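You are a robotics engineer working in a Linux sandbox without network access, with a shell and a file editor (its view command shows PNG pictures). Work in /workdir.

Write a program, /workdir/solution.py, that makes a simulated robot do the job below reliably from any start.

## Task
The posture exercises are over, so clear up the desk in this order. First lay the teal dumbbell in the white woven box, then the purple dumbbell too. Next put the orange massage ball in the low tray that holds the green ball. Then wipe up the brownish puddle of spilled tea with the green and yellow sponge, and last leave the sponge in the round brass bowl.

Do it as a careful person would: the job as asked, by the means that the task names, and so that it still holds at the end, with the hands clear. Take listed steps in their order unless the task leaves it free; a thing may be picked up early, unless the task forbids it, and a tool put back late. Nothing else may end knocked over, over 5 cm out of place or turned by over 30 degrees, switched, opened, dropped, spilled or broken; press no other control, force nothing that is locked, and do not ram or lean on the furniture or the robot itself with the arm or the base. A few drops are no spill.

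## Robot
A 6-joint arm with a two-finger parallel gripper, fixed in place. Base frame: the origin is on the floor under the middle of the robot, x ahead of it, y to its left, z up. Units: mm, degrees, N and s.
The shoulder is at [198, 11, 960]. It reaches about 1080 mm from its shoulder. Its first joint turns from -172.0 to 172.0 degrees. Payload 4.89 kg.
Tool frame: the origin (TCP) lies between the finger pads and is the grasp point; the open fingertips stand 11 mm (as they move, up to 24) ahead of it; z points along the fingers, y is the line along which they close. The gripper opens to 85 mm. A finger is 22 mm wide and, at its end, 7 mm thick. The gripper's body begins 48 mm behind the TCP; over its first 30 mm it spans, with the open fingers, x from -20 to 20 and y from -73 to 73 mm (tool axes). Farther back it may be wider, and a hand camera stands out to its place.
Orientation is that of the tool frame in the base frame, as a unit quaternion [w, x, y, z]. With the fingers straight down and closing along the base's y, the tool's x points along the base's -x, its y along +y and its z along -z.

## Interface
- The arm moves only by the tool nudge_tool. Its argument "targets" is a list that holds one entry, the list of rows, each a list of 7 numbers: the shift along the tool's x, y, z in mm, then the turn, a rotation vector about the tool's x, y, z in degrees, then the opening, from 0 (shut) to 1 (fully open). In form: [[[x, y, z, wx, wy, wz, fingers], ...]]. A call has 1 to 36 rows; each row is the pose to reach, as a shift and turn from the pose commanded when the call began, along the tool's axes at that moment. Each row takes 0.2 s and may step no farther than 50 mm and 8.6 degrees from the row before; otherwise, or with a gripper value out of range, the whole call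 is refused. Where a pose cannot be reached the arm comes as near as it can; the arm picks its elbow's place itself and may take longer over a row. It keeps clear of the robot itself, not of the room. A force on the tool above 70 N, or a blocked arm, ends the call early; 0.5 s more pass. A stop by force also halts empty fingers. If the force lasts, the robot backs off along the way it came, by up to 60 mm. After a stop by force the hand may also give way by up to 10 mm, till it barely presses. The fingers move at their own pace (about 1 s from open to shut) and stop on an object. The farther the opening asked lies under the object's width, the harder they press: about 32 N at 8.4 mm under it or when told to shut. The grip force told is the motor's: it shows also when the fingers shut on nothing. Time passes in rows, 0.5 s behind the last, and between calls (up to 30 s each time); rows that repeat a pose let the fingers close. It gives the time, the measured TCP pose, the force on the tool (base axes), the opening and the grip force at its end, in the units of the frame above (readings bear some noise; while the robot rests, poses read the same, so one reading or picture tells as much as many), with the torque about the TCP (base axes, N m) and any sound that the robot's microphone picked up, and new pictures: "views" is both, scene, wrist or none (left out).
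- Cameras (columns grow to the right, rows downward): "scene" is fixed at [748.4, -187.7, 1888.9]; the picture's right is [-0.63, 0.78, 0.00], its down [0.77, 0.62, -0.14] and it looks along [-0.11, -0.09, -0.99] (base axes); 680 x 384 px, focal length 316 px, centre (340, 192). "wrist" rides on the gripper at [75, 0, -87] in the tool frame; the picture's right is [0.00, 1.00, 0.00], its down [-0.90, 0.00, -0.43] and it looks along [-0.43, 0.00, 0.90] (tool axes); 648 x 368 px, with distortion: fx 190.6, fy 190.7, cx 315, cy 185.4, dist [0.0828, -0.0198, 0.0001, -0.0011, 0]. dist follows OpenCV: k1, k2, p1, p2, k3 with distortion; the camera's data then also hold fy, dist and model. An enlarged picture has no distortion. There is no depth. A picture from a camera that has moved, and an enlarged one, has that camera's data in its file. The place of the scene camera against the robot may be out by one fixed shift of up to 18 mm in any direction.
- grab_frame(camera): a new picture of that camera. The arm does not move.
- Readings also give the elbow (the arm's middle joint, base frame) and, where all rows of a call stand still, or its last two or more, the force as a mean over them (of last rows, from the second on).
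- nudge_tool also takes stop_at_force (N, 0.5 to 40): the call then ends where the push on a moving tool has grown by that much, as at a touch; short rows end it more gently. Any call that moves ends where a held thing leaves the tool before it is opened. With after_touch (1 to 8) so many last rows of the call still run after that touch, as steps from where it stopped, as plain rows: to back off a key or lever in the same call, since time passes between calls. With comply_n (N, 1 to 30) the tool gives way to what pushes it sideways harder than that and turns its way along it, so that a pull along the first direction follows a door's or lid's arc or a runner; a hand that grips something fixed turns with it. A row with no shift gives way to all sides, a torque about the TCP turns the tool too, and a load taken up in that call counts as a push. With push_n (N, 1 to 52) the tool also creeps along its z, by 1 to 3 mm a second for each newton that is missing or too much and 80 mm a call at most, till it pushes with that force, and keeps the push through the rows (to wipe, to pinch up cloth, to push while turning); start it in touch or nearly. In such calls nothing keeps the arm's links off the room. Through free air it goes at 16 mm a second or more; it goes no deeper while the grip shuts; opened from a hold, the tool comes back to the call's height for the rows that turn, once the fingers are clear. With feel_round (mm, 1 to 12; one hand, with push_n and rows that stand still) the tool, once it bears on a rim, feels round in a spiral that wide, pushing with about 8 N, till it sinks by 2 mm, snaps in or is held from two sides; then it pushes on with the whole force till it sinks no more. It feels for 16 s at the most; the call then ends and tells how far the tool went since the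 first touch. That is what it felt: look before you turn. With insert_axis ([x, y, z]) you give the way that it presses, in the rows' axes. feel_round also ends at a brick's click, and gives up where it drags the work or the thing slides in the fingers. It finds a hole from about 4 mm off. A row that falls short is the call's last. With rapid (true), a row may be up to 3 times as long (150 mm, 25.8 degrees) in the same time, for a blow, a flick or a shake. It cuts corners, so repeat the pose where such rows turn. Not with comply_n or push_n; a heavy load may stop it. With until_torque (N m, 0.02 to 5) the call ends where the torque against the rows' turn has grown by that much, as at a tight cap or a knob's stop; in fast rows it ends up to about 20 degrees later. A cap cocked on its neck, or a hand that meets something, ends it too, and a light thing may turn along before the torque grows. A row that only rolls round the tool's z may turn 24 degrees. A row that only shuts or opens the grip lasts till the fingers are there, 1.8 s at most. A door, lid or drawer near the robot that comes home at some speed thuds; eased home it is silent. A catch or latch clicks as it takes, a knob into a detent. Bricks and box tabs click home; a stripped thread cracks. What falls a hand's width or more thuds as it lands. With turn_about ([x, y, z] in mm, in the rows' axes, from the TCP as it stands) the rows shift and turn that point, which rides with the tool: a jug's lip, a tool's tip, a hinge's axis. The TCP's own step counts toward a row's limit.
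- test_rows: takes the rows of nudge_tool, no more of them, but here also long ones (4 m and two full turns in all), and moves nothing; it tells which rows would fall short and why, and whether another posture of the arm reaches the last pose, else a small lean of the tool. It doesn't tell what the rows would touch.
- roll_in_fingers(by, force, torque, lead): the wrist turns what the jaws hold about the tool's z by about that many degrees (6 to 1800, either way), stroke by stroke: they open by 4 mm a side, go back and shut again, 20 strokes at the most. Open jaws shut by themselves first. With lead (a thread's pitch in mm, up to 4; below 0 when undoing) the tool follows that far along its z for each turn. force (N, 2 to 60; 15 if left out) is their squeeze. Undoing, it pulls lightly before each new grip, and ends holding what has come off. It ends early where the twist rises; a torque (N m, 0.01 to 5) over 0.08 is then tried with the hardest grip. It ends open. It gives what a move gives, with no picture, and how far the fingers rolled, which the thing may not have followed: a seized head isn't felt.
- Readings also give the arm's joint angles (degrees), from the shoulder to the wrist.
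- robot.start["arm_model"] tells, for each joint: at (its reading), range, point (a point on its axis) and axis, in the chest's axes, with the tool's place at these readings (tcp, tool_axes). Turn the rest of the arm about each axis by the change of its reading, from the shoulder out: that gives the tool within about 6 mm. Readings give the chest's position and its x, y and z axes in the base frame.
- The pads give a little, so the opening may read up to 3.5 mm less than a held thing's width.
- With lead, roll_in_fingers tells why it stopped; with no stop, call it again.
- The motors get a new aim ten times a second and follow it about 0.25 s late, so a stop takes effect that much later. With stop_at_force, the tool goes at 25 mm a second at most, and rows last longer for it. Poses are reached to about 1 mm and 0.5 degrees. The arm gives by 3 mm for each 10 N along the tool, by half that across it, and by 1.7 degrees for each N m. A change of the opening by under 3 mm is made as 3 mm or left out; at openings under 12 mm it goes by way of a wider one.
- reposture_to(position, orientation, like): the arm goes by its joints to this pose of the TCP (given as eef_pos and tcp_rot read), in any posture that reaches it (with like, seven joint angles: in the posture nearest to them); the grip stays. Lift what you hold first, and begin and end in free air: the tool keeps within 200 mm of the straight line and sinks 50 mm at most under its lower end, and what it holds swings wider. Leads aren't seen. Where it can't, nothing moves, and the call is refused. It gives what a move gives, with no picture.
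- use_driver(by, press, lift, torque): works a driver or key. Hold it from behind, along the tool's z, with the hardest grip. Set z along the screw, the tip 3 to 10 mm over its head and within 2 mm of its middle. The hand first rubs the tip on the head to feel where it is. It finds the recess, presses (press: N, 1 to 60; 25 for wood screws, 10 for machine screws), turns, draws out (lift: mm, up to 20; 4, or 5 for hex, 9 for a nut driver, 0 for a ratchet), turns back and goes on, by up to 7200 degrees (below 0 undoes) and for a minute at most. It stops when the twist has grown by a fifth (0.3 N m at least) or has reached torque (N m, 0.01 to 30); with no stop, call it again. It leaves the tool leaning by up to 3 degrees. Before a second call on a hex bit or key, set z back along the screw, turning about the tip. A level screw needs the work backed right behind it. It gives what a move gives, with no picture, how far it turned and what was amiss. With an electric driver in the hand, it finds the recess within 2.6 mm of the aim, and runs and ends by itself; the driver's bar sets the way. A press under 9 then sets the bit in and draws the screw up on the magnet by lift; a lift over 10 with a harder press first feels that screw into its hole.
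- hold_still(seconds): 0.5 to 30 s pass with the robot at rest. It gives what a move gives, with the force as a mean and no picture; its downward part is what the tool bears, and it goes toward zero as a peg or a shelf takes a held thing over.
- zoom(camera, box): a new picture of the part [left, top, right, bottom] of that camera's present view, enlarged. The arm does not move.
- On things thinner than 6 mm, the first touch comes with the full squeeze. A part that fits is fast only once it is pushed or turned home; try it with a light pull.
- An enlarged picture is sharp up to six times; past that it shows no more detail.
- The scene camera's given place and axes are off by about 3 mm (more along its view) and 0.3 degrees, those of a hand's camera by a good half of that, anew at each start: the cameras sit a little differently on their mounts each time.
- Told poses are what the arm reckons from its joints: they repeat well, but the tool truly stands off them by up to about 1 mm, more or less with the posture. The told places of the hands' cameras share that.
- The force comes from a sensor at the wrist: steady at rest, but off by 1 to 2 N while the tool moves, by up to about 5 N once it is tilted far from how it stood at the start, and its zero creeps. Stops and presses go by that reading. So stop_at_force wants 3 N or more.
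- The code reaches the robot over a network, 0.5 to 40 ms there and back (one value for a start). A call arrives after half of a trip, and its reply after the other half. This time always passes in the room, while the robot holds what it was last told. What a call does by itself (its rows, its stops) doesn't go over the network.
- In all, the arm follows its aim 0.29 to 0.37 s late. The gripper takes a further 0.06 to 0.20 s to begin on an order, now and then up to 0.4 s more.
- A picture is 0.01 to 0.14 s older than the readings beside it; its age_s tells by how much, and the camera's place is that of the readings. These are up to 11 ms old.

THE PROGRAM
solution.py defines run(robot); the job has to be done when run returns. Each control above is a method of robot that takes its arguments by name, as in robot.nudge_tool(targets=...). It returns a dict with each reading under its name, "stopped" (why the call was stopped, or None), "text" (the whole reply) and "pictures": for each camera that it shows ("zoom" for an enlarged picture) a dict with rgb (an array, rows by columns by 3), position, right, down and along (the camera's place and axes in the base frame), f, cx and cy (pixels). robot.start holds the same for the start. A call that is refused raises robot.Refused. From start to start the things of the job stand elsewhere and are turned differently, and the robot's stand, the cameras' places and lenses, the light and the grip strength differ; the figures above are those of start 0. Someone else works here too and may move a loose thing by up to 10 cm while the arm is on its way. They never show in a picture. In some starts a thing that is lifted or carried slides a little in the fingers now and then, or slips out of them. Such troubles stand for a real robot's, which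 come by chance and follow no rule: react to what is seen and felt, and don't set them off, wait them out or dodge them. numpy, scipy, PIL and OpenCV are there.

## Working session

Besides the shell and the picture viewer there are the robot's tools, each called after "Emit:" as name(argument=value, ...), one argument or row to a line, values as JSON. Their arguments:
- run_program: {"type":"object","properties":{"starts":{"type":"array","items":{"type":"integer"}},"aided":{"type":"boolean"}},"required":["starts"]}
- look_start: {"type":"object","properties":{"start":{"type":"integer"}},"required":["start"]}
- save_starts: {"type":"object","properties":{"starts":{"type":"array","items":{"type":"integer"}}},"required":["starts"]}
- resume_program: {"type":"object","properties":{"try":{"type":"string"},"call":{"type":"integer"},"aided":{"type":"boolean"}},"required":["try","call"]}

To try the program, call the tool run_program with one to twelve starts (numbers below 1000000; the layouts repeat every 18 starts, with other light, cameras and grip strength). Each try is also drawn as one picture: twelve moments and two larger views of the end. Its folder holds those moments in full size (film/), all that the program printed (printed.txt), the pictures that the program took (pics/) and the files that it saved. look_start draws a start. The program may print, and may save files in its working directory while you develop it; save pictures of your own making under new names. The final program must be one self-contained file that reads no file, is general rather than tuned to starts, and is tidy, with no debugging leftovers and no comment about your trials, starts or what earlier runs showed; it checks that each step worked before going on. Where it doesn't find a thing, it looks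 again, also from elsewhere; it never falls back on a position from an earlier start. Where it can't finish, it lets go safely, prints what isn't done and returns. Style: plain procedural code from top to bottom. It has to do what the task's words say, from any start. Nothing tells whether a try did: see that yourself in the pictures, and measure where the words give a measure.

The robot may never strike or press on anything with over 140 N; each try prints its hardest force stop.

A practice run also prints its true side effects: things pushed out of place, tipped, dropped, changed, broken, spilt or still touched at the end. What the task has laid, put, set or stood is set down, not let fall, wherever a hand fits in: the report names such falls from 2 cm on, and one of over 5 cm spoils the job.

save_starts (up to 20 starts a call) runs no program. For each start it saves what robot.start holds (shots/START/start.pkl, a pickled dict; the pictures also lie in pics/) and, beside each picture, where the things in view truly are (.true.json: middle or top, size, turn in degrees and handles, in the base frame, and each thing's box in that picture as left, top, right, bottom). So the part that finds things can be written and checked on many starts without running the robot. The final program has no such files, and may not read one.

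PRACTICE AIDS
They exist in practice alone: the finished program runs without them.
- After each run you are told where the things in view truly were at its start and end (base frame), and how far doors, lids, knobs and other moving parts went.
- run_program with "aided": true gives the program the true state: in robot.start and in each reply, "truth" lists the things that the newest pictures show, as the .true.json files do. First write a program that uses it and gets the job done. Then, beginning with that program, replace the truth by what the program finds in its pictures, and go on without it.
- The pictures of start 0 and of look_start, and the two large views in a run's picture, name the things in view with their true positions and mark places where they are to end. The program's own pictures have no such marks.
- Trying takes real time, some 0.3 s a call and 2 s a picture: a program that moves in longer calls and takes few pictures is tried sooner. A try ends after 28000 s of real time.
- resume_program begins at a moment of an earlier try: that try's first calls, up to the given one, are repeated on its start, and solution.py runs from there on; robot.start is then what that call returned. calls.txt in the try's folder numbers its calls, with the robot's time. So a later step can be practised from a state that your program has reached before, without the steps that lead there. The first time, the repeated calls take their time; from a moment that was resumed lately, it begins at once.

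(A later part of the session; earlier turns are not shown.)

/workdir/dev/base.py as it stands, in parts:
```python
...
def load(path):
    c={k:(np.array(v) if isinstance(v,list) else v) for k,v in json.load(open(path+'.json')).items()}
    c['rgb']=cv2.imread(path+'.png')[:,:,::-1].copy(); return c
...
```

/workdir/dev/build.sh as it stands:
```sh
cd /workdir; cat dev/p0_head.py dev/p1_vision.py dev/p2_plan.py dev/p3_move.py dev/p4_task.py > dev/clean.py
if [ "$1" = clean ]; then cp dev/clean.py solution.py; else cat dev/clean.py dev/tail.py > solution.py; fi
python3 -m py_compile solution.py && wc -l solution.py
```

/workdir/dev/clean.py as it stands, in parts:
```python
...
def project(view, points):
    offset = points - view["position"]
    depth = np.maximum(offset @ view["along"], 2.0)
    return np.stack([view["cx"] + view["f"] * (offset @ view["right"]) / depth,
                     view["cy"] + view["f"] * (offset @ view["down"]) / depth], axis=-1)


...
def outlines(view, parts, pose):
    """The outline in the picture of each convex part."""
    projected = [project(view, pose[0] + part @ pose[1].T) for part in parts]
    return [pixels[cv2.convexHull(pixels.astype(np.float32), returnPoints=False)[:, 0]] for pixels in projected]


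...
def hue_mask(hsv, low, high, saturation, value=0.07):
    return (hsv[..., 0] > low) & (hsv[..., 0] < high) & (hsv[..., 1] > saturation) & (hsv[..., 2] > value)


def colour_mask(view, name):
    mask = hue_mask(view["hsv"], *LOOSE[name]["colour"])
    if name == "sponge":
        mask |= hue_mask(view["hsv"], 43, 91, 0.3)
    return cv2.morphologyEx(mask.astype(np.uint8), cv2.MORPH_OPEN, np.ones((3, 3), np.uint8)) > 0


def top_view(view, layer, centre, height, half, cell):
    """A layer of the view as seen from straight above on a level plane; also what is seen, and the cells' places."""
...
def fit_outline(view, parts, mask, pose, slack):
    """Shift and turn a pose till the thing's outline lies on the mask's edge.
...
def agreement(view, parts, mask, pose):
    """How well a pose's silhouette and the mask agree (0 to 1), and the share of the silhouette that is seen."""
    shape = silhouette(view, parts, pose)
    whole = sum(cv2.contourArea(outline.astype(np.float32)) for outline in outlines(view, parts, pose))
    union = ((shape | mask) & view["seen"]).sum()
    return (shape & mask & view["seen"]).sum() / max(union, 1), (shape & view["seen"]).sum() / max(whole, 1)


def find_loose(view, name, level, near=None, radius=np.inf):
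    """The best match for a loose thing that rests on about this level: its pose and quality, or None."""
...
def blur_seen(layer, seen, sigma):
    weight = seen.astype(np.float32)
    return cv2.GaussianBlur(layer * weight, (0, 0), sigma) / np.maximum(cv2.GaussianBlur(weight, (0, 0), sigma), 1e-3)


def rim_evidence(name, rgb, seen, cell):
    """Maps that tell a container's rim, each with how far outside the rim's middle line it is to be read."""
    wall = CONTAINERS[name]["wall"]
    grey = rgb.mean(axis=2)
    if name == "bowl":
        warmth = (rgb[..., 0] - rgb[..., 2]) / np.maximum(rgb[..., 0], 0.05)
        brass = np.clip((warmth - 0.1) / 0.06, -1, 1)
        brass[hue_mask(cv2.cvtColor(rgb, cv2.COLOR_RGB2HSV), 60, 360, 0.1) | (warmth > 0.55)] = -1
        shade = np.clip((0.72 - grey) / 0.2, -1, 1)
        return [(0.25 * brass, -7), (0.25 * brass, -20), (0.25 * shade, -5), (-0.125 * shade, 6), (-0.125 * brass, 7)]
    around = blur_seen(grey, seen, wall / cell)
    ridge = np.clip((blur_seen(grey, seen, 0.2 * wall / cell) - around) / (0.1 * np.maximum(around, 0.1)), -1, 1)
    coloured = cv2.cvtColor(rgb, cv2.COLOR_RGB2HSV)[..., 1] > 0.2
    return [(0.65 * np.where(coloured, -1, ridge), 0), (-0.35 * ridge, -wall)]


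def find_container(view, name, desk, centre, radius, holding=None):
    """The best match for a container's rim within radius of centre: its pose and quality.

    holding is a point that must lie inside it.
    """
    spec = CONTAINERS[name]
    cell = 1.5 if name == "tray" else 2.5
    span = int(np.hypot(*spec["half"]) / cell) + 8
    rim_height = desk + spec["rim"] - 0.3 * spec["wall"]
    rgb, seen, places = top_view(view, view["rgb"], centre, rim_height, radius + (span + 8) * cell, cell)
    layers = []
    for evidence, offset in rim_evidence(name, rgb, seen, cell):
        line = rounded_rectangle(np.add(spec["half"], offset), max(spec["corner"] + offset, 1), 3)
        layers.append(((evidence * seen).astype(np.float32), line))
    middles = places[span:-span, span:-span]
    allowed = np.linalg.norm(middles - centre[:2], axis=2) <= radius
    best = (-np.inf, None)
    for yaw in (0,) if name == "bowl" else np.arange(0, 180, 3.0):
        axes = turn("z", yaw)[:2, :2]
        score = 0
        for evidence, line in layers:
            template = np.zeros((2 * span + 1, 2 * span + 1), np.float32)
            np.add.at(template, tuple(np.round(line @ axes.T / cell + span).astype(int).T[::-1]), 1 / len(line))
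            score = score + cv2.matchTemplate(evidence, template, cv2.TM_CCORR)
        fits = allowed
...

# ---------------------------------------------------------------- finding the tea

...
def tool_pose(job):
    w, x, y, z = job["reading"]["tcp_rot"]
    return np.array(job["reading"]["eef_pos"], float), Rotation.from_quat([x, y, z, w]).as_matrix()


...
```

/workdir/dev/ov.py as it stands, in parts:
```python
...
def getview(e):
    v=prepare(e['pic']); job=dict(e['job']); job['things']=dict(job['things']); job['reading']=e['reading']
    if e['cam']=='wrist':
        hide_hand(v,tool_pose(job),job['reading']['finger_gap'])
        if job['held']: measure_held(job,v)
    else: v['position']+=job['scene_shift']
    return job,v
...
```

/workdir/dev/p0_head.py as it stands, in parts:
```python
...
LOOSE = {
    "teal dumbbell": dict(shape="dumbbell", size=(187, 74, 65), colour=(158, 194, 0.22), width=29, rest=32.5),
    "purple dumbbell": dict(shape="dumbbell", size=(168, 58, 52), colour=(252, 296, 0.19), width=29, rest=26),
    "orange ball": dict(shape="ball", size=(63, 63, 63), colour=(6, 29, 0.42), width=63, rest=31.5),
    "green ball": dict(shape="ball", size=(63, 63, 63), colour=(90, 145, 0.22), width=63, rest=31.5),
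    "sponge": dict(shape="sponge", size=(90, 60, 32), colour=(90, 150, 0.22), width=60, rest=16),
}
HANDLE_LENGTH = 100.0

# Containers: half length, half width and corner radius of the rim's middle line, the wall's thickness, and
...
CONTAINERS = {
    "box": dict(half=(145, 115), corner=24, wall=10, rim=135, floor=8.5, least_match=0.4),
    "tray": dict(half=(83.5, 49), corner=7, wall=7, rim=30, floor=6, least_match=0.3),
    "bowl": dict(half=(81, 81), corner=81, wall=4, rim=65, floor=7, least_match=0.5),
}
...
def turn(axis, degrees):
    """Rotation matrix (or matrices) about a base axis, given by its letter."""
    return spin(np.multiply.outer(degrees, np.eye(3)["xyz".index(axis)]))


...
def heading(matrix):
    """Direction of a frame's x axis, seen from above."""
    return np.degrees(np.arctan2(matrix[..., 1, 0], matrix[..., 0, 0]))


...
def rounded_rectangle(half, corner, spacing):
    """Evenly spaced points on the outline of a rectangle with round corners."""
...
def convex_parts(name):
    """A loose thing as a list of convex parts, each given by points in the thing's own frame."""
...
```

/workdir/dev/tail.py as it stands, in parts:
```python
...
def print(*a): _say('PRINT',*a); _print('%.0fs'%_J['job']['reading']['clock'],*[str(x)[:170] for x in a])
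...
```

View /workdir/dev/t.png

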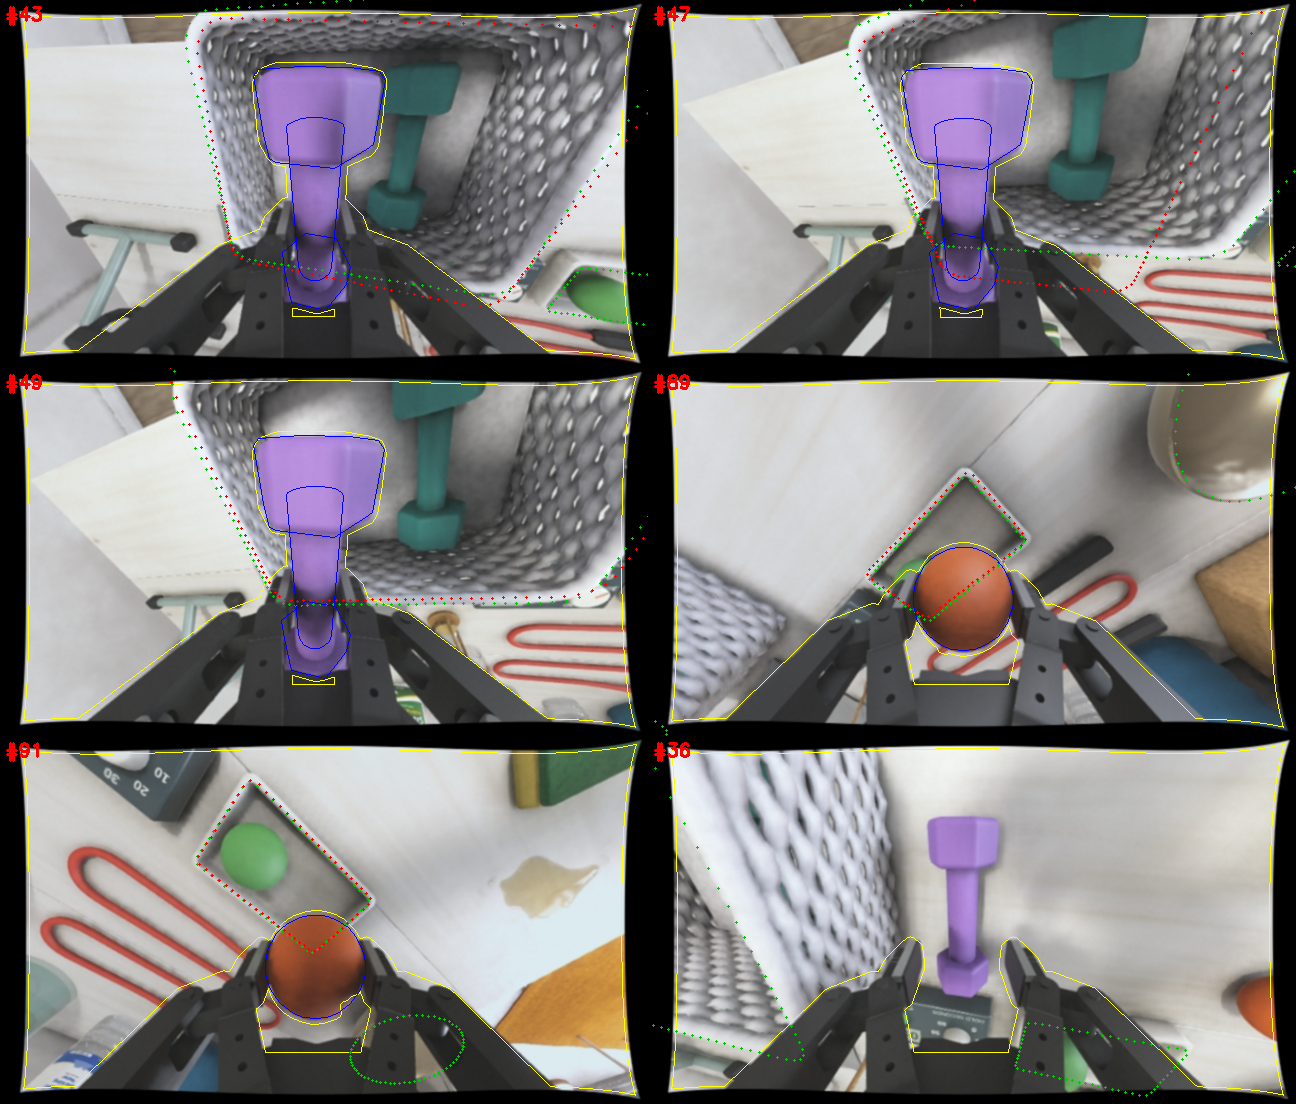

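```bash
cd /workdir; cat > dev/t_depth.py <<'E'
import sys,glob,pickle
sys.argv=sys.argv[:1]
exec(open('dev/ov.py').read().split("if __name__")[0])
np.set_printoptions(precision=1,suppress=True,linewidth=200)
for f in sorted(glob.glob('runs/00[78]_*/views.pkl')):
    V=pickle.load(open(f,'rb')); print(f, V[2]['pic']['f'], V[2]['pic'].get('dist'))
    n=0
    for e in V:
        if e['cam']!='wrist' or e['job']['held']: continue
        job,v=getview(e); R=tool_pose(job)[1]; out=[]
        for name in ('teal dumbbell','purple dumbbell','orange ball'):
            if name not in e['T'] or e['T'][name][2] or e['T'][name][0][2]>750: continue
            p=e['T'][name][0]
            fd=find_loose(v,name,715,p,60)
            if not fd or fd['quality']<.8 or fd['share']<.85: continue
            free=fit_outline(v,convex_parts(name),fd['mask'],fd['pose'],(30,30,30,0,0,10 if 'ball' not in name else 0))
            d=free[0]-np.append(p[:2],715+LOOSE[name]['rest'])
            out.append('%s D%3.0f cam %s q%.2f'%(name[:4],np.linalg.norm(p-v['position']),np.array([d@v['right'],d@v['down'],d@v['along']]),agreement(v,convex_parts(name),fd['mask'],free)[0]))
        if out: print(' #%3d'%e['call'],' | '.join(out)); n+=1
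        if n>7: break
E
python3 dev/t_depth.py
```

```text
runs/007_start0/views.pkl 190.6 [ 0.1 -0.   0.  -0.   0. ]
 #  5 teal D333 cam [ 1.5 -1.9  1.3] q0.95 | purp D383 cam [ 3.2  0.5 -2.8] q0.94 | oran D363 cam [ 4.3 -2.7  4.6] q0.87
 #  7 teal D235 cam [1.5 0.3 0.1] q0.97 | purp D293 cam [ 1.8  1.5 -1.9] q0.97
 #  9 teal D180 cam [ 1.   0.4 -1.2] q0.96 | purp D248 cam [ 1.9  2.2 -2.7] q0.97
 # 23 purp D370 cam [ 2.1  0.6 -1.6] q0.80 | oran D564 cam [14.4  3.1  7.8] q0.89
 # 25 purp D243 cam [ 1.9  1.  -3.7] q0.96
 # 27 purp D187 cam [ 1.3  1.1 -3.6] q0.97
 # 41 purp D310 cam [-0.3  3.7 -9.5] q0.95
 # 43 oran D234 cam [ 1.7 -0.5  0.7] q0.93
runs/008_start1/views.pkl 190.6 [ 0.1 -0.   0.  -0.   0. ]
 #  5 teal D336 cam [ 0.  -3.6  5.3] q0.96 | purp D389 cam [ 1.8 -2.3  3.3] q0.95 | oran D379 cam [ 4.5 -5.7 13.6] q0.87
 #  7 teal D235 cam [ 1.2 -1.9  5.3] q0.96
 # 16 teal D235 cam [ 0.6 -1.6  6.4] q0.97 | oran D339 cam [ 5.3 -0.7 11.5] q0.90
 # 18 teal D179 cam [ 1.  -0.7  4.9] q0.97 | oran D306 cam [6.1 0.3 9.7] q0.84
 # 32 purp D376 cam [ 1.3 -2.2  5.8] q0.95 | oran D585 cam [17.3 -2.1 17.6] q0.89
 # 34 purp D240 cam [ 1.4 -1.2  3.5] q0.96 | oran D369 cam [ 7.4 -1.1  9.3] q0.89
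 # 36 purp D184 cam [ 1.5 -0.7  3.1] q0.97
 # 71 purp D313 cam [-1.1  1.9  0.1] q0.94
runs/008_start2/views.pkl 190.6 [ 0.1 -0.   0.  -0.   0. ]
 #  5 teal D335 cam [ 2.7 -1.1  5. ] q0.95 | purp D373 cam [3.9 0.2 3. ] q0.96 | oran D379 cam [ 6.  -0.6  8.5] q0.88
 #  7 teal D235 cam [ 2.7 -0.1  3.7] q0.96
 #  9 teal D179 cam [2.7 0.2 2.7] q0.96
 # 23 purp D369 cam [ 5.5 -0.9  6.2] q0.94 | oran D553 cam [8.2 1.5 5.7] q0.89
 # 25 purp D239 cam [2.8 0.1 2.6] q0.97 | oran D358 cam [6.9 2.3 5.6] q0.90
 # 27 oran D332 cam [5.5 1.8 2.9] q0.85
 # 34 purp D235 cam [3.3 0.2 2.7] q0.96 | oran D320 cam [7.6 1.2 8.3] q0.89
 # 36 purp D179 cam [2.8 0.3 2. ] q0.96 | oran D281 cam [6.3 1.6 5.4] q0.90
runs/008_start3/views.pkl 190.6 [ 0.1 -0.   0.  -0.   0. ]
 #  5 teal D339 cam [-0.7  0.1  5.8] q0.96 | purp D378 cam [-0.3  0.9  2.8] q0.96 | oran D379 cam [ 2.4 -0.4  9.5] q0.88
 #  7 teal D235 cam [-0.2  0.6  4.7] q0.96 | purp D264 cam [-0.7  0.4  3.4] q0.97 | oran D324 cam [2.  2.4 6.8] q0.89
 #  9 teal D179 cam [-0.4  1.1  3.3] q0.97 | purp D213 cam [-0.4  0.8  2.7] q0.97 | oran D288 cam [1.5 2.4 4.6] q0.89
 # 22 purp D253 cam [-0.4  1.3  2.5] q0.82
 # 33 purp D252 cam [-0.3  1.4  2.7] q0.81
 # 44 purp D254 cam [-0.3  1.4  2.6] q0.81
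 # 97 oran D233 cam [-0.6  1.5  6.2] q0.95
 # 99 oran D177 cam [-1.   1.6  3.9] q0.97
runs/008_start4/views.pkl 190.6 [ 0.1 -0.   0.  -0.   0. ]
 #  5 teal D341 cam [2.1 1.5 2.1] q0.96 | purp D379 cam [ 2.4  2.1 -1.2] q0.96 | oran D380 cam [ 7.4 -1.  13.8] q0.87
 #  7 teal D234 cam [2.1 2.5 1.5] q0.97 | purp D271 cam [ 1.8  2.2 -0.6] q0.97 | oran D308 cam [5.6 3.5 6.3] q0.89
 #  9 teal D178 cam [2.1 2.6 0.7] q0.98 | purp D220 cam [ 3.4  3.5 -2.3] q0.97 | oran D269 cam [5.4 3.9 3.9] q0.88
 # 23 oran D571 cam [20.9  4.7 16. ] q0.90
 # 25 purp D242 cam [ 2.2  3.1 -0.7] q0.97 | oran D366 cam [8.3 7.1 5.5] q0.88
 # 27 purp D185 cam [ 1.7  3.2 -0.8] q0.97
 # 72 oran D235 cam [0.2 1.4 6.1] q0.88
 # 74 oran D177 cam [0.3 1.9 2.7] q0.88
runs/008_start5/views.pkl 190.6 [ 0.1 -0.   0.  -0.   0. ]
 #  5 teal D343 cam [1.7 1.9 2.1] q0.96 | purp D389 cam [ 2.6  2.7 -1.5] q0.95 | oran D377 cam [ 5.3 -1.   9.1] q0.88
 #  7 teal D235 cam [1.4 2.7 1.9] q0.97 | purp D277 cam [1.  2.9 0.9] q0.97 | oran D308 cam [5.1 2.3 5.7] q0.90
 #  9 teal D178 cam [1.4 3.  0. ] q0.98 | oran D267 cam [5.4 2.8 4.1] q0.90
 # 20 purp D298 cam [1.2 3.3 0. ] q0.97 | oran D286 cam [3.8 2.6 4.9] q0.90
 # 22 purp D253 cam [1.  3.  0.1] q0.98 | oran D242 cam [4.4 3.  3.9] q0.89
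 # 36 purp D389 cam [ 0.4  3.3 -0.2] q0.95 | oran D625 cam [21.8  4.8 15.3] q0.95
 # 38 purp D234 cam [1.4 2.9 0.5] q0.96 | oran D404 cam [7.9 2.8 6.1] q0.93
 # 40 purp D178 cam [ 1.4  3.5 -0.5] q0.97
runs/008_start6/views.pkl 190.6 [ 0.1 -0.   0.  -0.   0. ]
 #  5 teal D337 cam [-0.5 -1.3  0.9] q0.95 | purp D373 cam [-0.2 -0.5 -1.8] q0.95 | oran D348 cam [ 1.  -3.9  8.5] q0.85
 #  7 teal D236 cam [-0.7 -0.5 -0.1] q0.96 | purp D271 cam [-0.8  0.3 -2.2] q0.97 | oran D261 cam [0.4 0.2 2.6] q0.86
 #  9 teal D180 cam [-0.8  0.5 -2.1] q0.97
 # 23 purp D371 cam [-0.2 -0.1 -0.3] q0.95 | oran D504 cam [16.2  0.3 13.5] q0.90
 # 25 purp D235 cam [-0.6 -0.4 -1.6] q0.96 | oran D320 cam [5.7 0.6 6.2] q0.88
 # 27 purp D180 cam [-0.9 -0.3 -2.4] q0.97 | oran D283 cam [4.5 1.5 2.4] q0.89
 # 45 purp D320 cam [  0.1   3.9 -13. ] q0.92
 # 47 oran D237 cam [-1.  -0.4  2.2] q0.89
```

```bash
cd /workdir; cat > dev/t_ball.py <<'E'
import sys,glob,pickle
sys.argv=sys.argv[:1]
exec(open('dev/ov.py').read().split("if __name__")[0])
ims=[]
for f,c in (('008_start4',72),('008_start3',97),('008_start6',47),('008_start4',5),('008_start1',91),('008_start2',34)):
    V=pickle.load(open(f'runs/{f}/views.pkl','rb')); e=next(e for e in V if e['call']==c)
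    job,v=getview(e); p=e['T']['orange ball'][0]; u=project(v,p); r=int(55*v['f']/((p-v['position'])@v['along']))
    im=np.clip(v['rgb'][:,:,::-1]*210,0,255).astype('u1'); m=colour_mask(v,'orange ball')
    M=np.array([[160/r,0,160-u[0]*160/r],[0,160/r,160-u[1]*160/r]])
    im=cv2.warpAffine(im,M,(320,320),flags=cv2.INTER_CUBIC); m=cv2.warpAffine(m.astype('f4'),M,(320,320))>.5
    cs,_=cv2.findContours(m.astype('u1'),cv2.RETR_LIST,cv2.CHAIN_APPROX_NONE); cv2.drawContours(im,cs,-1,(0,255,255),1)
    for o in outlines(v,convex_parts('orange ball'),(p,np.eye(3))): cv2.polylines(im,[(o@M[:,:2].T+M[:,2]).astype('i4')],True,(255,0,0),1)
    ims.append(im)
cv2.imwrite('dev/t.png',np.vstack([np.hstack(ims[:3]),np.hstack(ims[3:])]))
E
python3 dev/t_ball.py
```

```text
(no output)
```

View /workdir/dev/t.png

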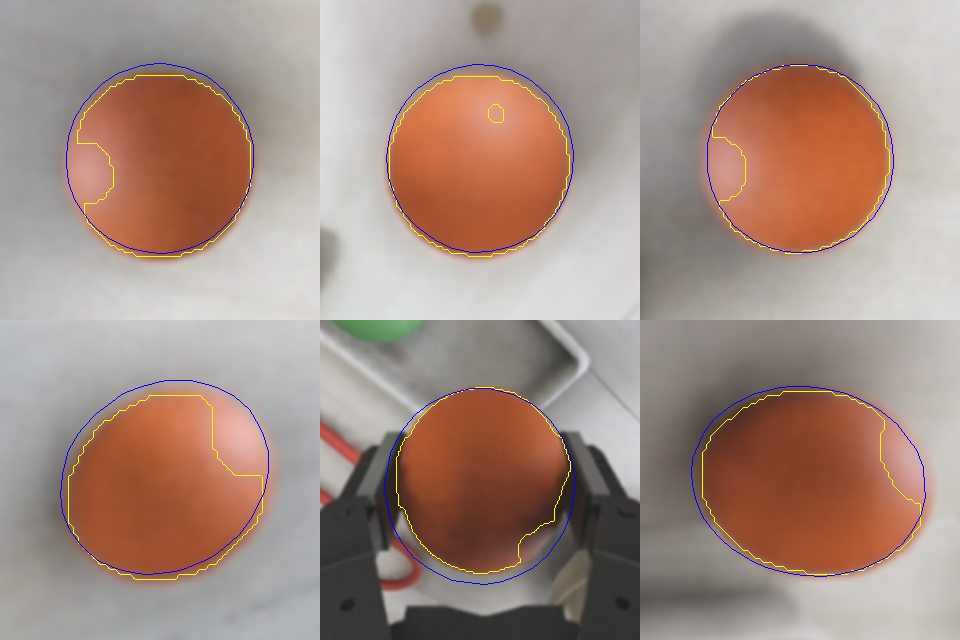

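```bash
cd /workdir; cat > dev/t_rim.py <<'E'
import sys,glob,pickle
sys.argv=sys.argv[:1]
exec(open('dev/ov.py').read().split("if __name__")[0])
OFF={'007_start0':(1.4,.7,-2),'008_start1':(1.2,-.7,4),'008_start2':(2.7,.2,2.4),'008_start3':(-.4,1,3),'008_start4':(2,2.9,0),'008_start5':(1.4,3.2,0),'008_start6':(-.8,.1,-2.2)}
name=os.environ['N'] if (os:=__import__('os')) else 0
S=[]
for r,o in OFF.items():
    V=pickle.load(open(f'runs/{r}/views.pkl','rb')); last=None;n=0
    for e in V:
        if e['cam']!='wrist' or name not in e['T']: continue
        p,y,_=e['T'][name]; pos=np.array(e['pic']['position'])
        if np.linalg.norm(pos[:2]-p[:2])>(200 if name!='box' else 260): continue
        if any(np.linalg.norm(pos-s[0]['position'])<25 for s in S if s[3]==r): continue
        job,v=getview(e); v['position']=v['position']-o[0]*v['right']-o[1]*v['down']-o[2]*v['along']
        S.append((v,p,y,r,e['call']))
print(len(S)); pickle.dump(S,open(f'dev/rim_{name}.pkl','wb'))
ims=[]
rim=CONTAINERS[name]['rim']
for v,p,y,r,c in S[::max(1,len(S)//12)][:12]:
    half=110 if name!='box' else 180
    t=np.linspace(-half,half,320); g=np.stack(np.meshgrid(t,t),-1)@turn('z',y)[:2,:2].T+p[:2]
    u=project(v,np.dstack([g,np.full((320,320),715.+rim)])).astype('f4')
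    im=cv2.remap(np.clip(v['rgb'][:,:,::-1]*200,0,255).astype('u1'),u,None,cv2.INTER_CUBIC)
    L=rounded_rectangle(CONTAINERS[name]['half'],CONTAINERS[name]['corner'],8)
    for q in (L+half)*319/(2*half): cv2.circle(im,tuple(q.round().astype(int)),1,(0,0,255),-1)
    d=(v['position']-p)@turn('z',y); cv2.putText(im,'%s #%d %d %d %d'%(r[-1],c,*d),(3,14),0,.5,(255,0,0),1); ims.append(im)
while len(ims)%4: ims.append(0*ims[0])
cv2.imwrite(f'dev/t_{name}.png',np.vstack([np.hstack(ims[i:i+4]) for i in range(0,len(ims),4)]))
E
N=tray python3 dev/t_rim.py; N=bowl python3 dev/t_rim.py; N=box python3 dev/t_rim.py
```

```text
27
32
35
```

View /workdir/dev/t_tray.png

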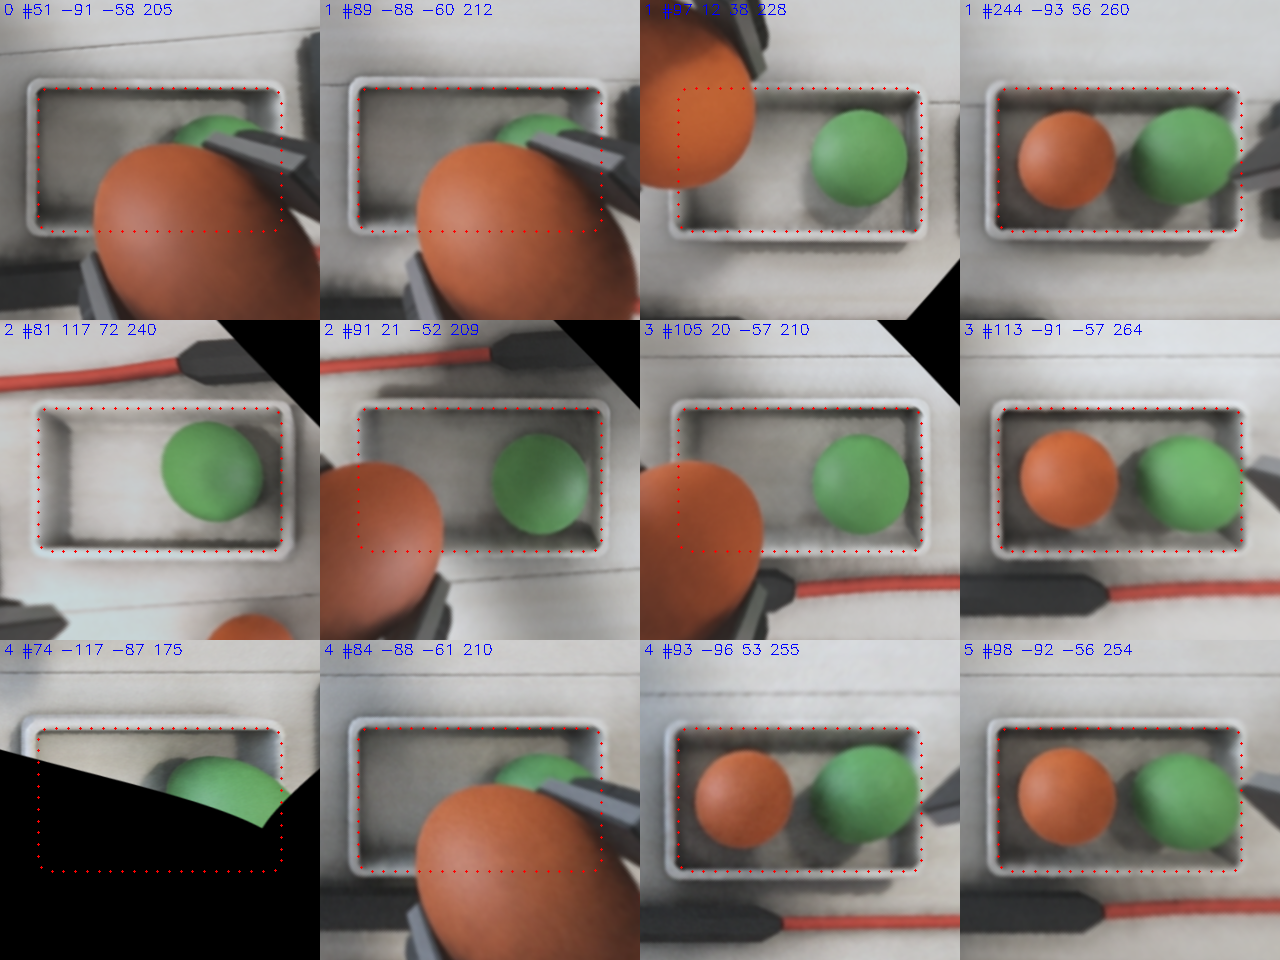

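View /workdir/dev/t_bowl.png

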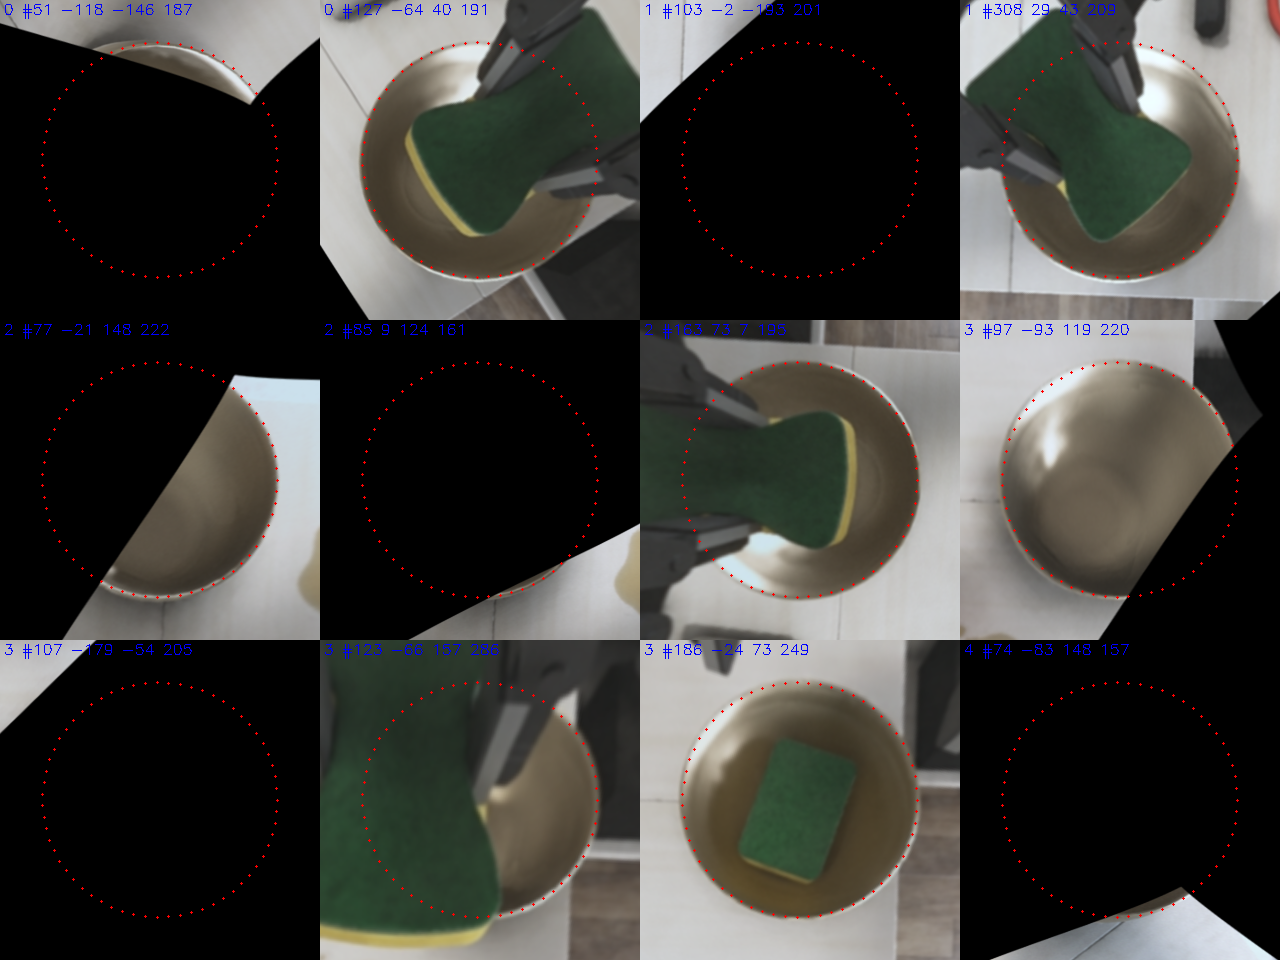

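View /workdir/dev/t_box.png

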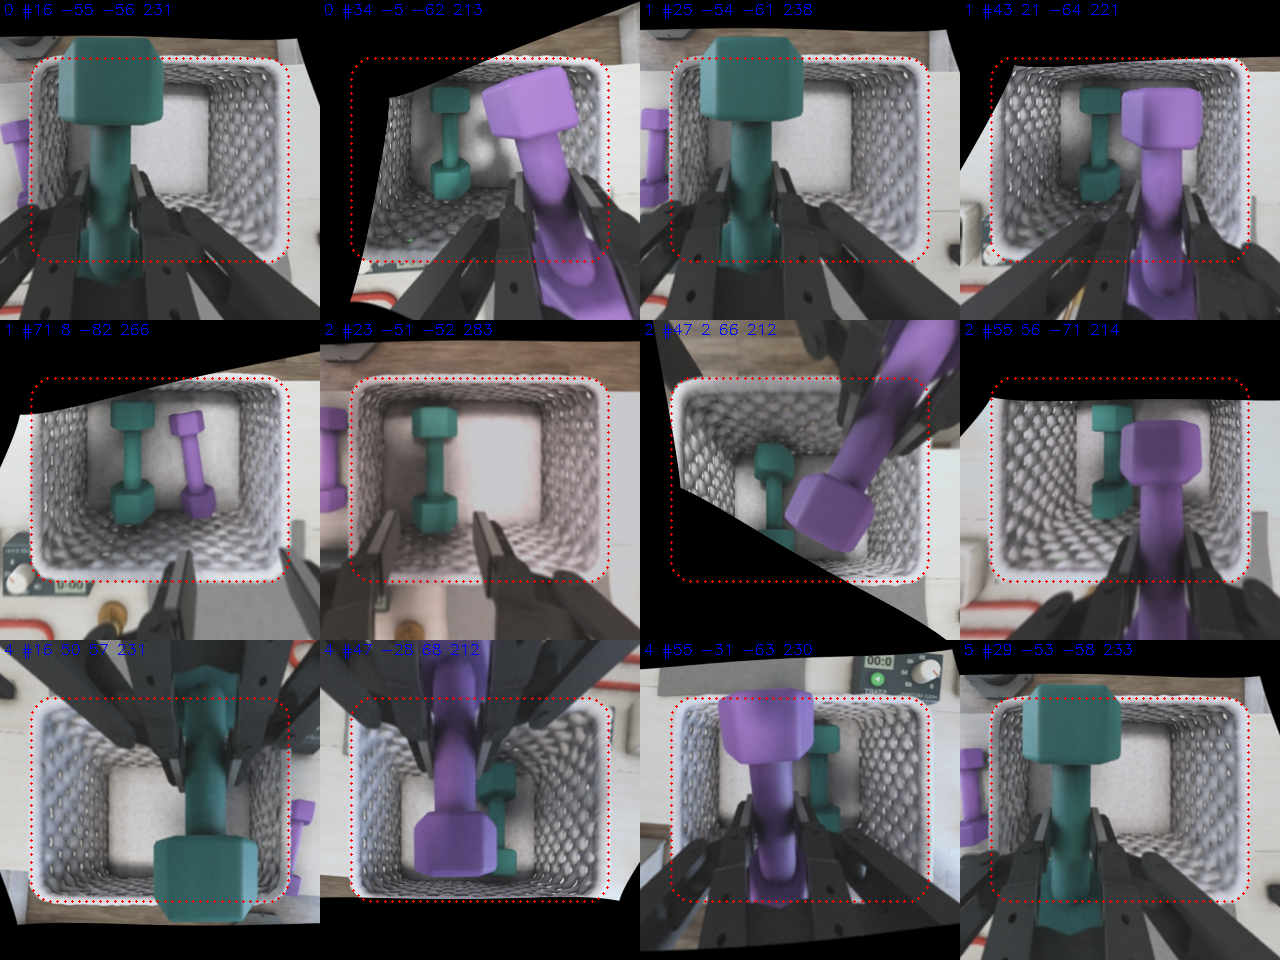

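```bash
cd /workdir; python3 - <<'E'
import re
s=open('dev/p1_vision.py').read()
old=s[s.index('def rim_evidence'):s.index('# ---------------------------------------------------------------- finding the tea')]
new='''def rim_evidence(name, rgb, seen, cell):
    """Maps that tell a container's rim, each with how far outside the rim's middle line it is to be read."""
    wall = CONTAINERS[name]["wall"]
    grey = rgb.mean(axis=2)
    if name == "bowl":
        warmth = (rgb[..., 0] - rgb[..., 2]) / np.maximum(rgb[..., 0], 0.05)
        brass = np.clip((warmth - 0.1) / 0.06, -1, 1)
        brass[hue_mask(cv2.cvtColor(rgb, cv2.COLOR_RGB2HSV), 60, 360, 0.1) | (warmth > 0.55)] = -1
        shade = np.clip((0.72 - grey) / 0.2, -1, 1)
        return [(0.15 * brass, -3), (0.15 * brass, -9), (0.15 * brass, -20), (0.15 * shade, -3), (0.1 * shade, -8),
                (-0.15 * shade, 4), (-0.15 * brass, 4)]
    around = blur_seen(grey, seen, wall / cell)
    ridge = np.clip((blur_seen(grey, seen, 0.2 * wall / cell) - around) / (0.1 * np.maximum(around, 0.1)), -1, 1)
    coloured = cv2.cvtColor(rgb, cv2.COLOR_RGB2HSV)[..., 1] > 0.2
    return [(0.65 * np.where(coloured, -1, ridge), 0), (-0.35 * ridge, -wall)]


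def find_container(view, name, desk, centre, radius, last_yaw=None, holding=None):
    """The best match for a container's rim within radius of centre: its pose, quality and the share seen.

    With last_yaw it was last seen at centre, and is taken to stand there unless another place fits clearly
    better. holding is a point that must lie inside it.
    """
    spec = CONTAINERS[name]
    cell = 1.5 if name == "tray" else 2.5
    span = int(np.hypot(*spec["half"]) / cell) + 8
    rim_height = desk + spec["rim"] - 0.3 * spec["wall"]
    rgb, seen, places = top_view(view, view["rgb"], centre, rim_height, radius + (span + 8) * cell, cell)
    layers = []
    for evidence, offset in rim_evidence(name, rgb, seen, cell):
        line = rounded_rectangle(np.add(spec["half"], offset), max(spec["corner"] + offset, 1), 3)
        layers.append((((evidence - (0 if layers else CHANCE)) * seen).astype(np.float32), line))

    def likeness(middle, yaw):
        if last_yaw is None:
            return 0
        turned = 0 if name == "bowl" else (yaw - last_yaw + 90) % 180 - 90
        return BONUS * np.exp(-((middle - centre[:2]) ** 2).sum(axis=-1) / SIG ** 2 - (turned / SIGA) ** 2)

    middles = places[span:-span, span:-span]
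    allowed = np.linalg.norm(middles - centre[:2], axis=2) <= radius
    best = (-np.inf, None)
    for yaw in (0,) if name == "bowl" else np.arange(0, 180, 3.0) + (last_yaw or 0):
        axes = turn("z", yaw)[:2, :2]
        score = likeness(middles, yaw)
        for evidence, line in layers:
            template = np.zeros((2 * span + 1, 2 * span + 1), np.float32)
            np.add.at(template, tuple(np.round(line @ axes.T / cell + span).astype(int).T[::-1]), 1 / len(line))
            score = score + cv2.matchTemplate(evidence, template, cv2.TM_CCORR)
        fits = allowed
        if holding is not None:
            fits = fits & (np.abs((holding[:2] - middles) @ axes) < np.subtract(spec["half"], 18)).all(axis=2)
        score = np.where(fits, score, -np.inf)
        cell_index = np.unravel_index(score.argmax(), score.shape)
        if score[cell_index] > best[0]:
            best = (score[cell_index], np.append(middles[cell_index], yaw))
    if best[1] is None:
        return None

    def mean_along(layer, line, guess):
        cells = ((guess[:2] + line @ turn("z", guess[2])[:2, :2].T - places[0, 0]) / cell).astype(np.float32)
        return float(cv2.remap(layer, cells[None], None, cv2.INTER_LINEAR).mean())

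    def match(guess):
        return sum(mean_along(*layer, guess) for layer in layers)

    fit = minimize(lambda guess: -match(guess) - likeness(guess[:2], guess[2]), best[1], method="Nelder-Mead",
                   options=dict(initial_simplex=best[1] + np.vstack([np.zeros(3), 1.5 * np.eye(3)]), xatol=0.1)).x
    share = mean_along(seen.astype(np.float32), layers[0][1], fit)
    return dict(pose=(np.append(fit[:2], desk), turn("z", fit[2])), quality=CHANCE + match(fit) / max(share, 0.3),
                share=share)


'''
s=s.replace(old,new); open('dev/p1_vision.py','w').write(s)
s=open('dev/p0_head.py').read()
s=s.replace('half=(83.5, 49), corner=7, wall=7, rim=30,','half=(87.3, 52.3), corner=7, wall=5.5, rim=29,').replace('half=(81, 81), corner=81, wall=4, rim=65','half=(81, 81), corner=81, wall=2, rim=65')
s=s.replace('HANDLE_LENGTH = 100.0','HANDLE_LENGTH = 100.0\nCHANCE=0.25;BONUS=0.08;SIG=14;SIGA=4')
open('dev/p0_head.py','w').write(s)
E
sh dev/build.sh; cat > dev/t_cont.py <<'E'
import sys,pickle
args=sys.argv[1:]
exec(open('dev/clean.py').read())
np.set_printoptions(precision=1,suppress=True,linewidth=200)
name=args[0]; exec(args[1] if len(args)>1 else '')
rng=np.random.default_rng(0)
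S=pickle.load(open(f'dev/rim_{name}.pkl','rb')); out=[]
for v,p,y,r,c in S:
    L=rounded_rectangle(CONTAINERS[name]['half'],CONTAINERS[name]['corner'],8); u=project(v,np.append(p[:2],715)+np.c_[L,np.full(len(L),CONTAINERS[name]['rim'])]@turn('z',y).T).round().astype(int)
    ok=(u[:,0]>=0)&(u[:,0]<648)&(u[:,1]>=0)&(u[:,1]<368); sh=v['seen'][u[ok,1],u[ok,0]].sum()/len(u)
    if sh<.28: continue
    line='%s #%3d s%.2f'%(r[-1],c,sh)
    for d in (6,70):
        a=rng.uniform(0,7); c0=np.append(p[:2]+d*np.array([np.cos(a),np.sin(a)]),715)
        f=find_container(v,name,715,c0,125,y+rng.normal()*.7)
        e=(f['pose'][0]-p)[:2]; ey=0 if name=='bowl' else (heading(f['pose'][1])-y+90)%180-90
        line+=' | q%.2f s%.2f %5.1f %5.1f'%(f['quality'],f['share'],np.linalg.norm(e),ey); out.append((d,np.linalg.norm(e)))
    print(line)
out=np.array(out)
for d in (6,70): x=out[out[:,0]==d,1]; print(d,'median %.1f'%np.median(x),'max %.1f'%x.max(),'>8:',(x>8).sum(),'of',len(x))
E
python3 dev/t_cont.py box > dev/o1.txt & python3 dev/t_cont.py tray > dev/o2.txt; python3 dev/t_cont.py bowl > dev/o3.txt; wait; cat dev/o1.txt dev/o2.txt dev/o3.txt
```

```text
1311 solution.py
0 # 16 s0.56 | q0.90 s0.56   1.4   0.2 | q0.90 s0.56   1.9   0.2
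0 # 23 s0.79 | q0.86 s0.78   1.5   0.7 | q0.86 s0.79   1.0   0.8
0 # 34 s0.35 | q0.86 s0.35   1.9   0.6 | q0.86 s0.35   1.8   0.9
0 # 41 s0.69 | q0.80 s0.70   2.2   1.0 | q0.81 s0.70   3.1   1.8
1 # 25 s0.55 | q0.91 s0.54   1.3  -0.0 | q0.90 s0.55   0.6   0.0
1 # 32 s0.78 | q0.85 s0.79   1.9   0.1 | q0.84 s0.80   1.3   0.3
1 # 43 s0.40 | q0.73 s0.40   3.5   1.0 | q0.61 s0.64  14.5  -0.0
1 # 45 s0.39 | q0.81 s0.39   4.0   0.8 | q0.82 s0.39   4.9   0.9
1 # 71 s0.69 | q0.70 s0.68   4.4   0.2 | q0.70 s0.68   3.7   0.3
2 # 16 s0.58 | q0.89 s0.57   1.2  -0.0 | q0.87 s0.57   2.6   0.0
2 # 23 s0.79 | q0.81 s0.79   1.2   0.5 | q0.81 s0.79   1.2   0.5
2 # 43 s0.44 | q0.78 s0.60   4.5  -0.0 | q0.70 s0.70  11.5   0.9
2 # 47 s0.44 | q0.86 s0.46   2.7  -0.1 | q0.85 s0.45   2.9  -0.1
2 # 49 s0.41 | q0.88 s0.42   6.3   0.2 | q0.89 s0.42   6.8   0.0
2 # 55 s0.48 | q0.91 s0.49   2.6   0.0 | q0.94 s0.48  17.8  -0.0
2 # 75 s0.71 | q0.84 s0.71   1.9  -0.4 | q0.85 s0.71   2.1  -0.0
4 # 16 s0.56 | q0.88 s0.56   1.0   0.2 | q0.88 s0.56   0.8   0.2
4 # 23 s0.79 | q0.88 s0.79   0.4  -0.0 | q0.88 s0.79   0.6   0.6
4 # 47 s0.44 | q0.74 s0.68   6.4   0.0 | q0.74 s0.69   6.8   0.1
4 # 51 s0.35 | q0.80 s0.29   4.6  -0.8 | q0.76 s0.34   5.6   2.5
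4 # 55 s0.53 | q0.84 s0.52   3.4   0.3 | q0.85 s0.52   4.4  -0.4
4 # 70 s0.81 | q0.77 s0.81   4.4   0.0 | q0.78 s0.81   4.3   0.4
5 # 29 s0.57 | q0.94 s0.56   2.4   0.0 | q0.93 s0.56   2.0  -0.2
5 # 36 s0.81 | q0.90 s0.79   1.2  -0.0 | q0.90 s0.79   1.4   0.0
5 # 62 s0.43 | q0.75 s0.63   5.5   0.0 | q0.71 s0.65   5.9  -0.7
5 # 79 s0.84 | q0.86 s0.85   1.5  -0.0 | q0.86 s0.84   0.6   0.0
6 # 16 s0.55 | q0.93 s0.55   1.0  -0.1 | q0.93 s0.55   0.5   0.0
6 # 23 s0.79 | q0.88 s0.79   1.1   0.2 | q0.88 s0.79   0.8   0.0
6 # 34 s0.44 | q0.78 s0.54   4.8   0.0 | q0.68 s0.69  11.6  -0.0
6 # 38 s0.64 | q0.79 s0.66   1.5  -0.0 | q0.79 s0.66   0.8   0.0
6 # 45 s0.79 | q0.80 s0.78   3.3   0.6 | q0.80 s0.78   3.3   0.5
6 median 2.2 max 6.4 >8: 0 of 31
70 median 2.6 max 17.8 >8: 4 of 31
0 # 51 s0.63 | q0.94 s0.63   1.9   0.4 | q0.94 s0.63   2.0   0.6
0 # 58 s0.94 | q0.94 s0.94   1.8   0.5 | q0.94 s0.94   2.0   0.5
1 # 89 s0.62 | q0.93 s0.62   1.9   0.2 | q0.93 s0.62   1.8   0.5
1 # 91 s0.78 | q0.89 s0.78   0.7   0.0 | q0.89 s0.78   0.8  -0.1
1 # 97 s0.76 | q0.88 s0.75   1.7   0.1 | q0.88 s0.75   1.9   0.5
1 #103 s0.63 | q0.92 s0.63   2.8   0.3 | q0.92 s0.63   2.9   0.0
1 #244 s0.94 | q0.97 s0.95   2.9   0.2 | q0.97 s0.95   2.7   0.3
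2 # 77 s0.87 | q0.88 s0.87   1.0   0.2 | q0.88 s0.87   1.0   0.2
2 # 81 s1.00 | q0.85 s1.00   1.0   0.3 | q0.85 s1.00   1.1   0.3
2 # 85 s1.00 | q0.82 s1.00   1.5   0.3 | q0.82 s1.00   1.5   0.3
2 # 91 s0.76 | q0.92 s0.76   0.3   0.2 | q0.92 s0.76   0.4   0.0
2 # 98 s1.00 | q0.96 s1.00   0.5  -0.0 | q0.96 s1.00   0.7  -0.0
3 #105 s0.76 | q0.89 s0.77   1.4  -0.3 | q0.89 s0.76   1.5  -0.5
3 #107 s0.62 | q0.94 s0.62   1.4   0.2 | q0.94 s0.62   1.2   0.0
3 #113 s0.96 | q0.91 s0.94   1.9  -0.0 | q0.91 s0.94   2.3  -0.0
4 # 72 s0.56 | q0.82 s0.56   1.1  -0.6 | q0.82 s0.56   0.9  -0.8
4 # 74 s0.44 | q0.90 s0.45   0.7   0.0 | q0.90 s0.45   0.9  -0.8
4 # 82 s0.78 | q0.90 s0.77   1.0  -0.2 | q0.90 s0.77   0.8  -0.0
4 # 84 s0.62 | q0.93 s0.63   2.1  -0.3 | q0.94 s0.63   2.6   0.1
4 # 86 s0.62 | q0.94 s0.62   2.1  -0.5 | q0.94 s0.62   2.1  -0.3
4 # 93 s0.93 | q0.95 s0.94   2.9  -0.1 | q0.96 s0.94   3.1  -0.3
5 # 91 s0.63 | q0.92 s0.63   2.1  -0.0 | q0.92 s0.63   2.0   0.3
5 # 98 s0.93 | q0.91 s0.94   2.3   0.0 | q0.92 s0.94   2.4   0.0
6 # 47 s0.31 | q0.90 s0.32   1.2   1.4 | q0.90 s0.33   1.9   1.7
6 # 57 s0.63 | q0.94 s0.62   2.2  -0.0 | q0.95 s0.62   1.7  -0.3
6 # 59 s0.78 | q0.88 s0.80   1.5   0.1 | q0.89 s0.79   1.9   1.0
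6 median 1.6 max 2.9 >8: 0 of 26
70 median 1.8 max 3.1 >8: 0 of 26
0 # 58 s0.30 | q0.63 s0.26   7.1   0.0 | q0.63 s0.26   7.0   0.0
0 #127 s0.71 | q0.74 s0.71   1.5   0.0 | q0.74 s0.71   1.8   0.0
0 #134 s1.00 | q0.74 s1.00   2.0   0.0 | q0.74 s1.00   1.8   0.0
1 #308 s0.70 | q0.76 s0.70   3.0   0.0 | q0.76 s0.69   2.7   0.0
1 #315 s1.00 | q0.79 s1.00   3.3   0.0 | q0.79 s1.00   3.2   0.0
2 # 77 s0.48 | q0.84 s0.47   0.5   0.0 | q0.84 s0.47   0.1   0.0
2 # 81 s0.29 | q0.69 s0.28   4.0   0.0 | q0.69 s0.27   1.1   0.0
2 #108 s0.29 | q0.85 s0.28   1.4   0.0 | q0.86 s0.28   0.7   0.0
2 #163 s0.75 | q0.74 s0.73   1.3   0.0 | q0.74 s0.73   1.4   0.0
2 #170 s1.00 | q0.75 s1.00   0.9   0.0 | q0.75 s1.00   0.8   0.0
3 # 97 s0.70 | q0.53 s0.73   2.6   0.0 | q0.53 s0.73   2.4   0.0
3 # 99 s0.48 | q0.39 s0.49   4.8   0.0 | q0.34 s0.23  67.7   0.0
3 #123 s0.32 | q0.70 s0.31   6.6   0.0 | q0.70 s0.31   7.4   0.0
3 #179 s0.71 | q0.68 s0.69   2.7   0.0 | q0.68 s0.69   3.0   0.0
3 #186 s1.00 | q0.71 s1.00   0.9   0.0 | q0.71 s1.00   0.9   0.0
4 # 72 s0.30 | q0.81 s0.30   1.0   0.0 | q0.81 s0.29   0.5   0.0
4 # 93 s0.40 | q0.87 s0.39   6.3   0.0 | q0.88 s0.39   6.2   0.0
4 #158 s0.71 | q0.74 s0.70   5.3   0.0 | q0.75 s0.69   5.2   0.0
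4 #165 s1.00 | q0.77 s1.00   2.7   0.0 | q0.77 s1.00   2.8   0.0
5 #167 s0.71 | q0.73 s0.70   1.4   0.0 | q0.72 s0.71   1.2   0.0
5 #174 s1.00 | q0.65 s1.00   1.2   0.0 | q0.65 s1.00   1.1   0.0
6 #291 s0.71 | q0.62 s0.70   0.6   0.0 | q0.63 s0.70   0.2   0.0
6 #298 s1.00 | q0.67 s1.00   0.3   0.0 | q0.67 s1.00   0.1   0.0
6 median 2.0 max 7.1 >8: 0 of 23
70 median 1.8 max 67.7 >8: 1 of 23
```

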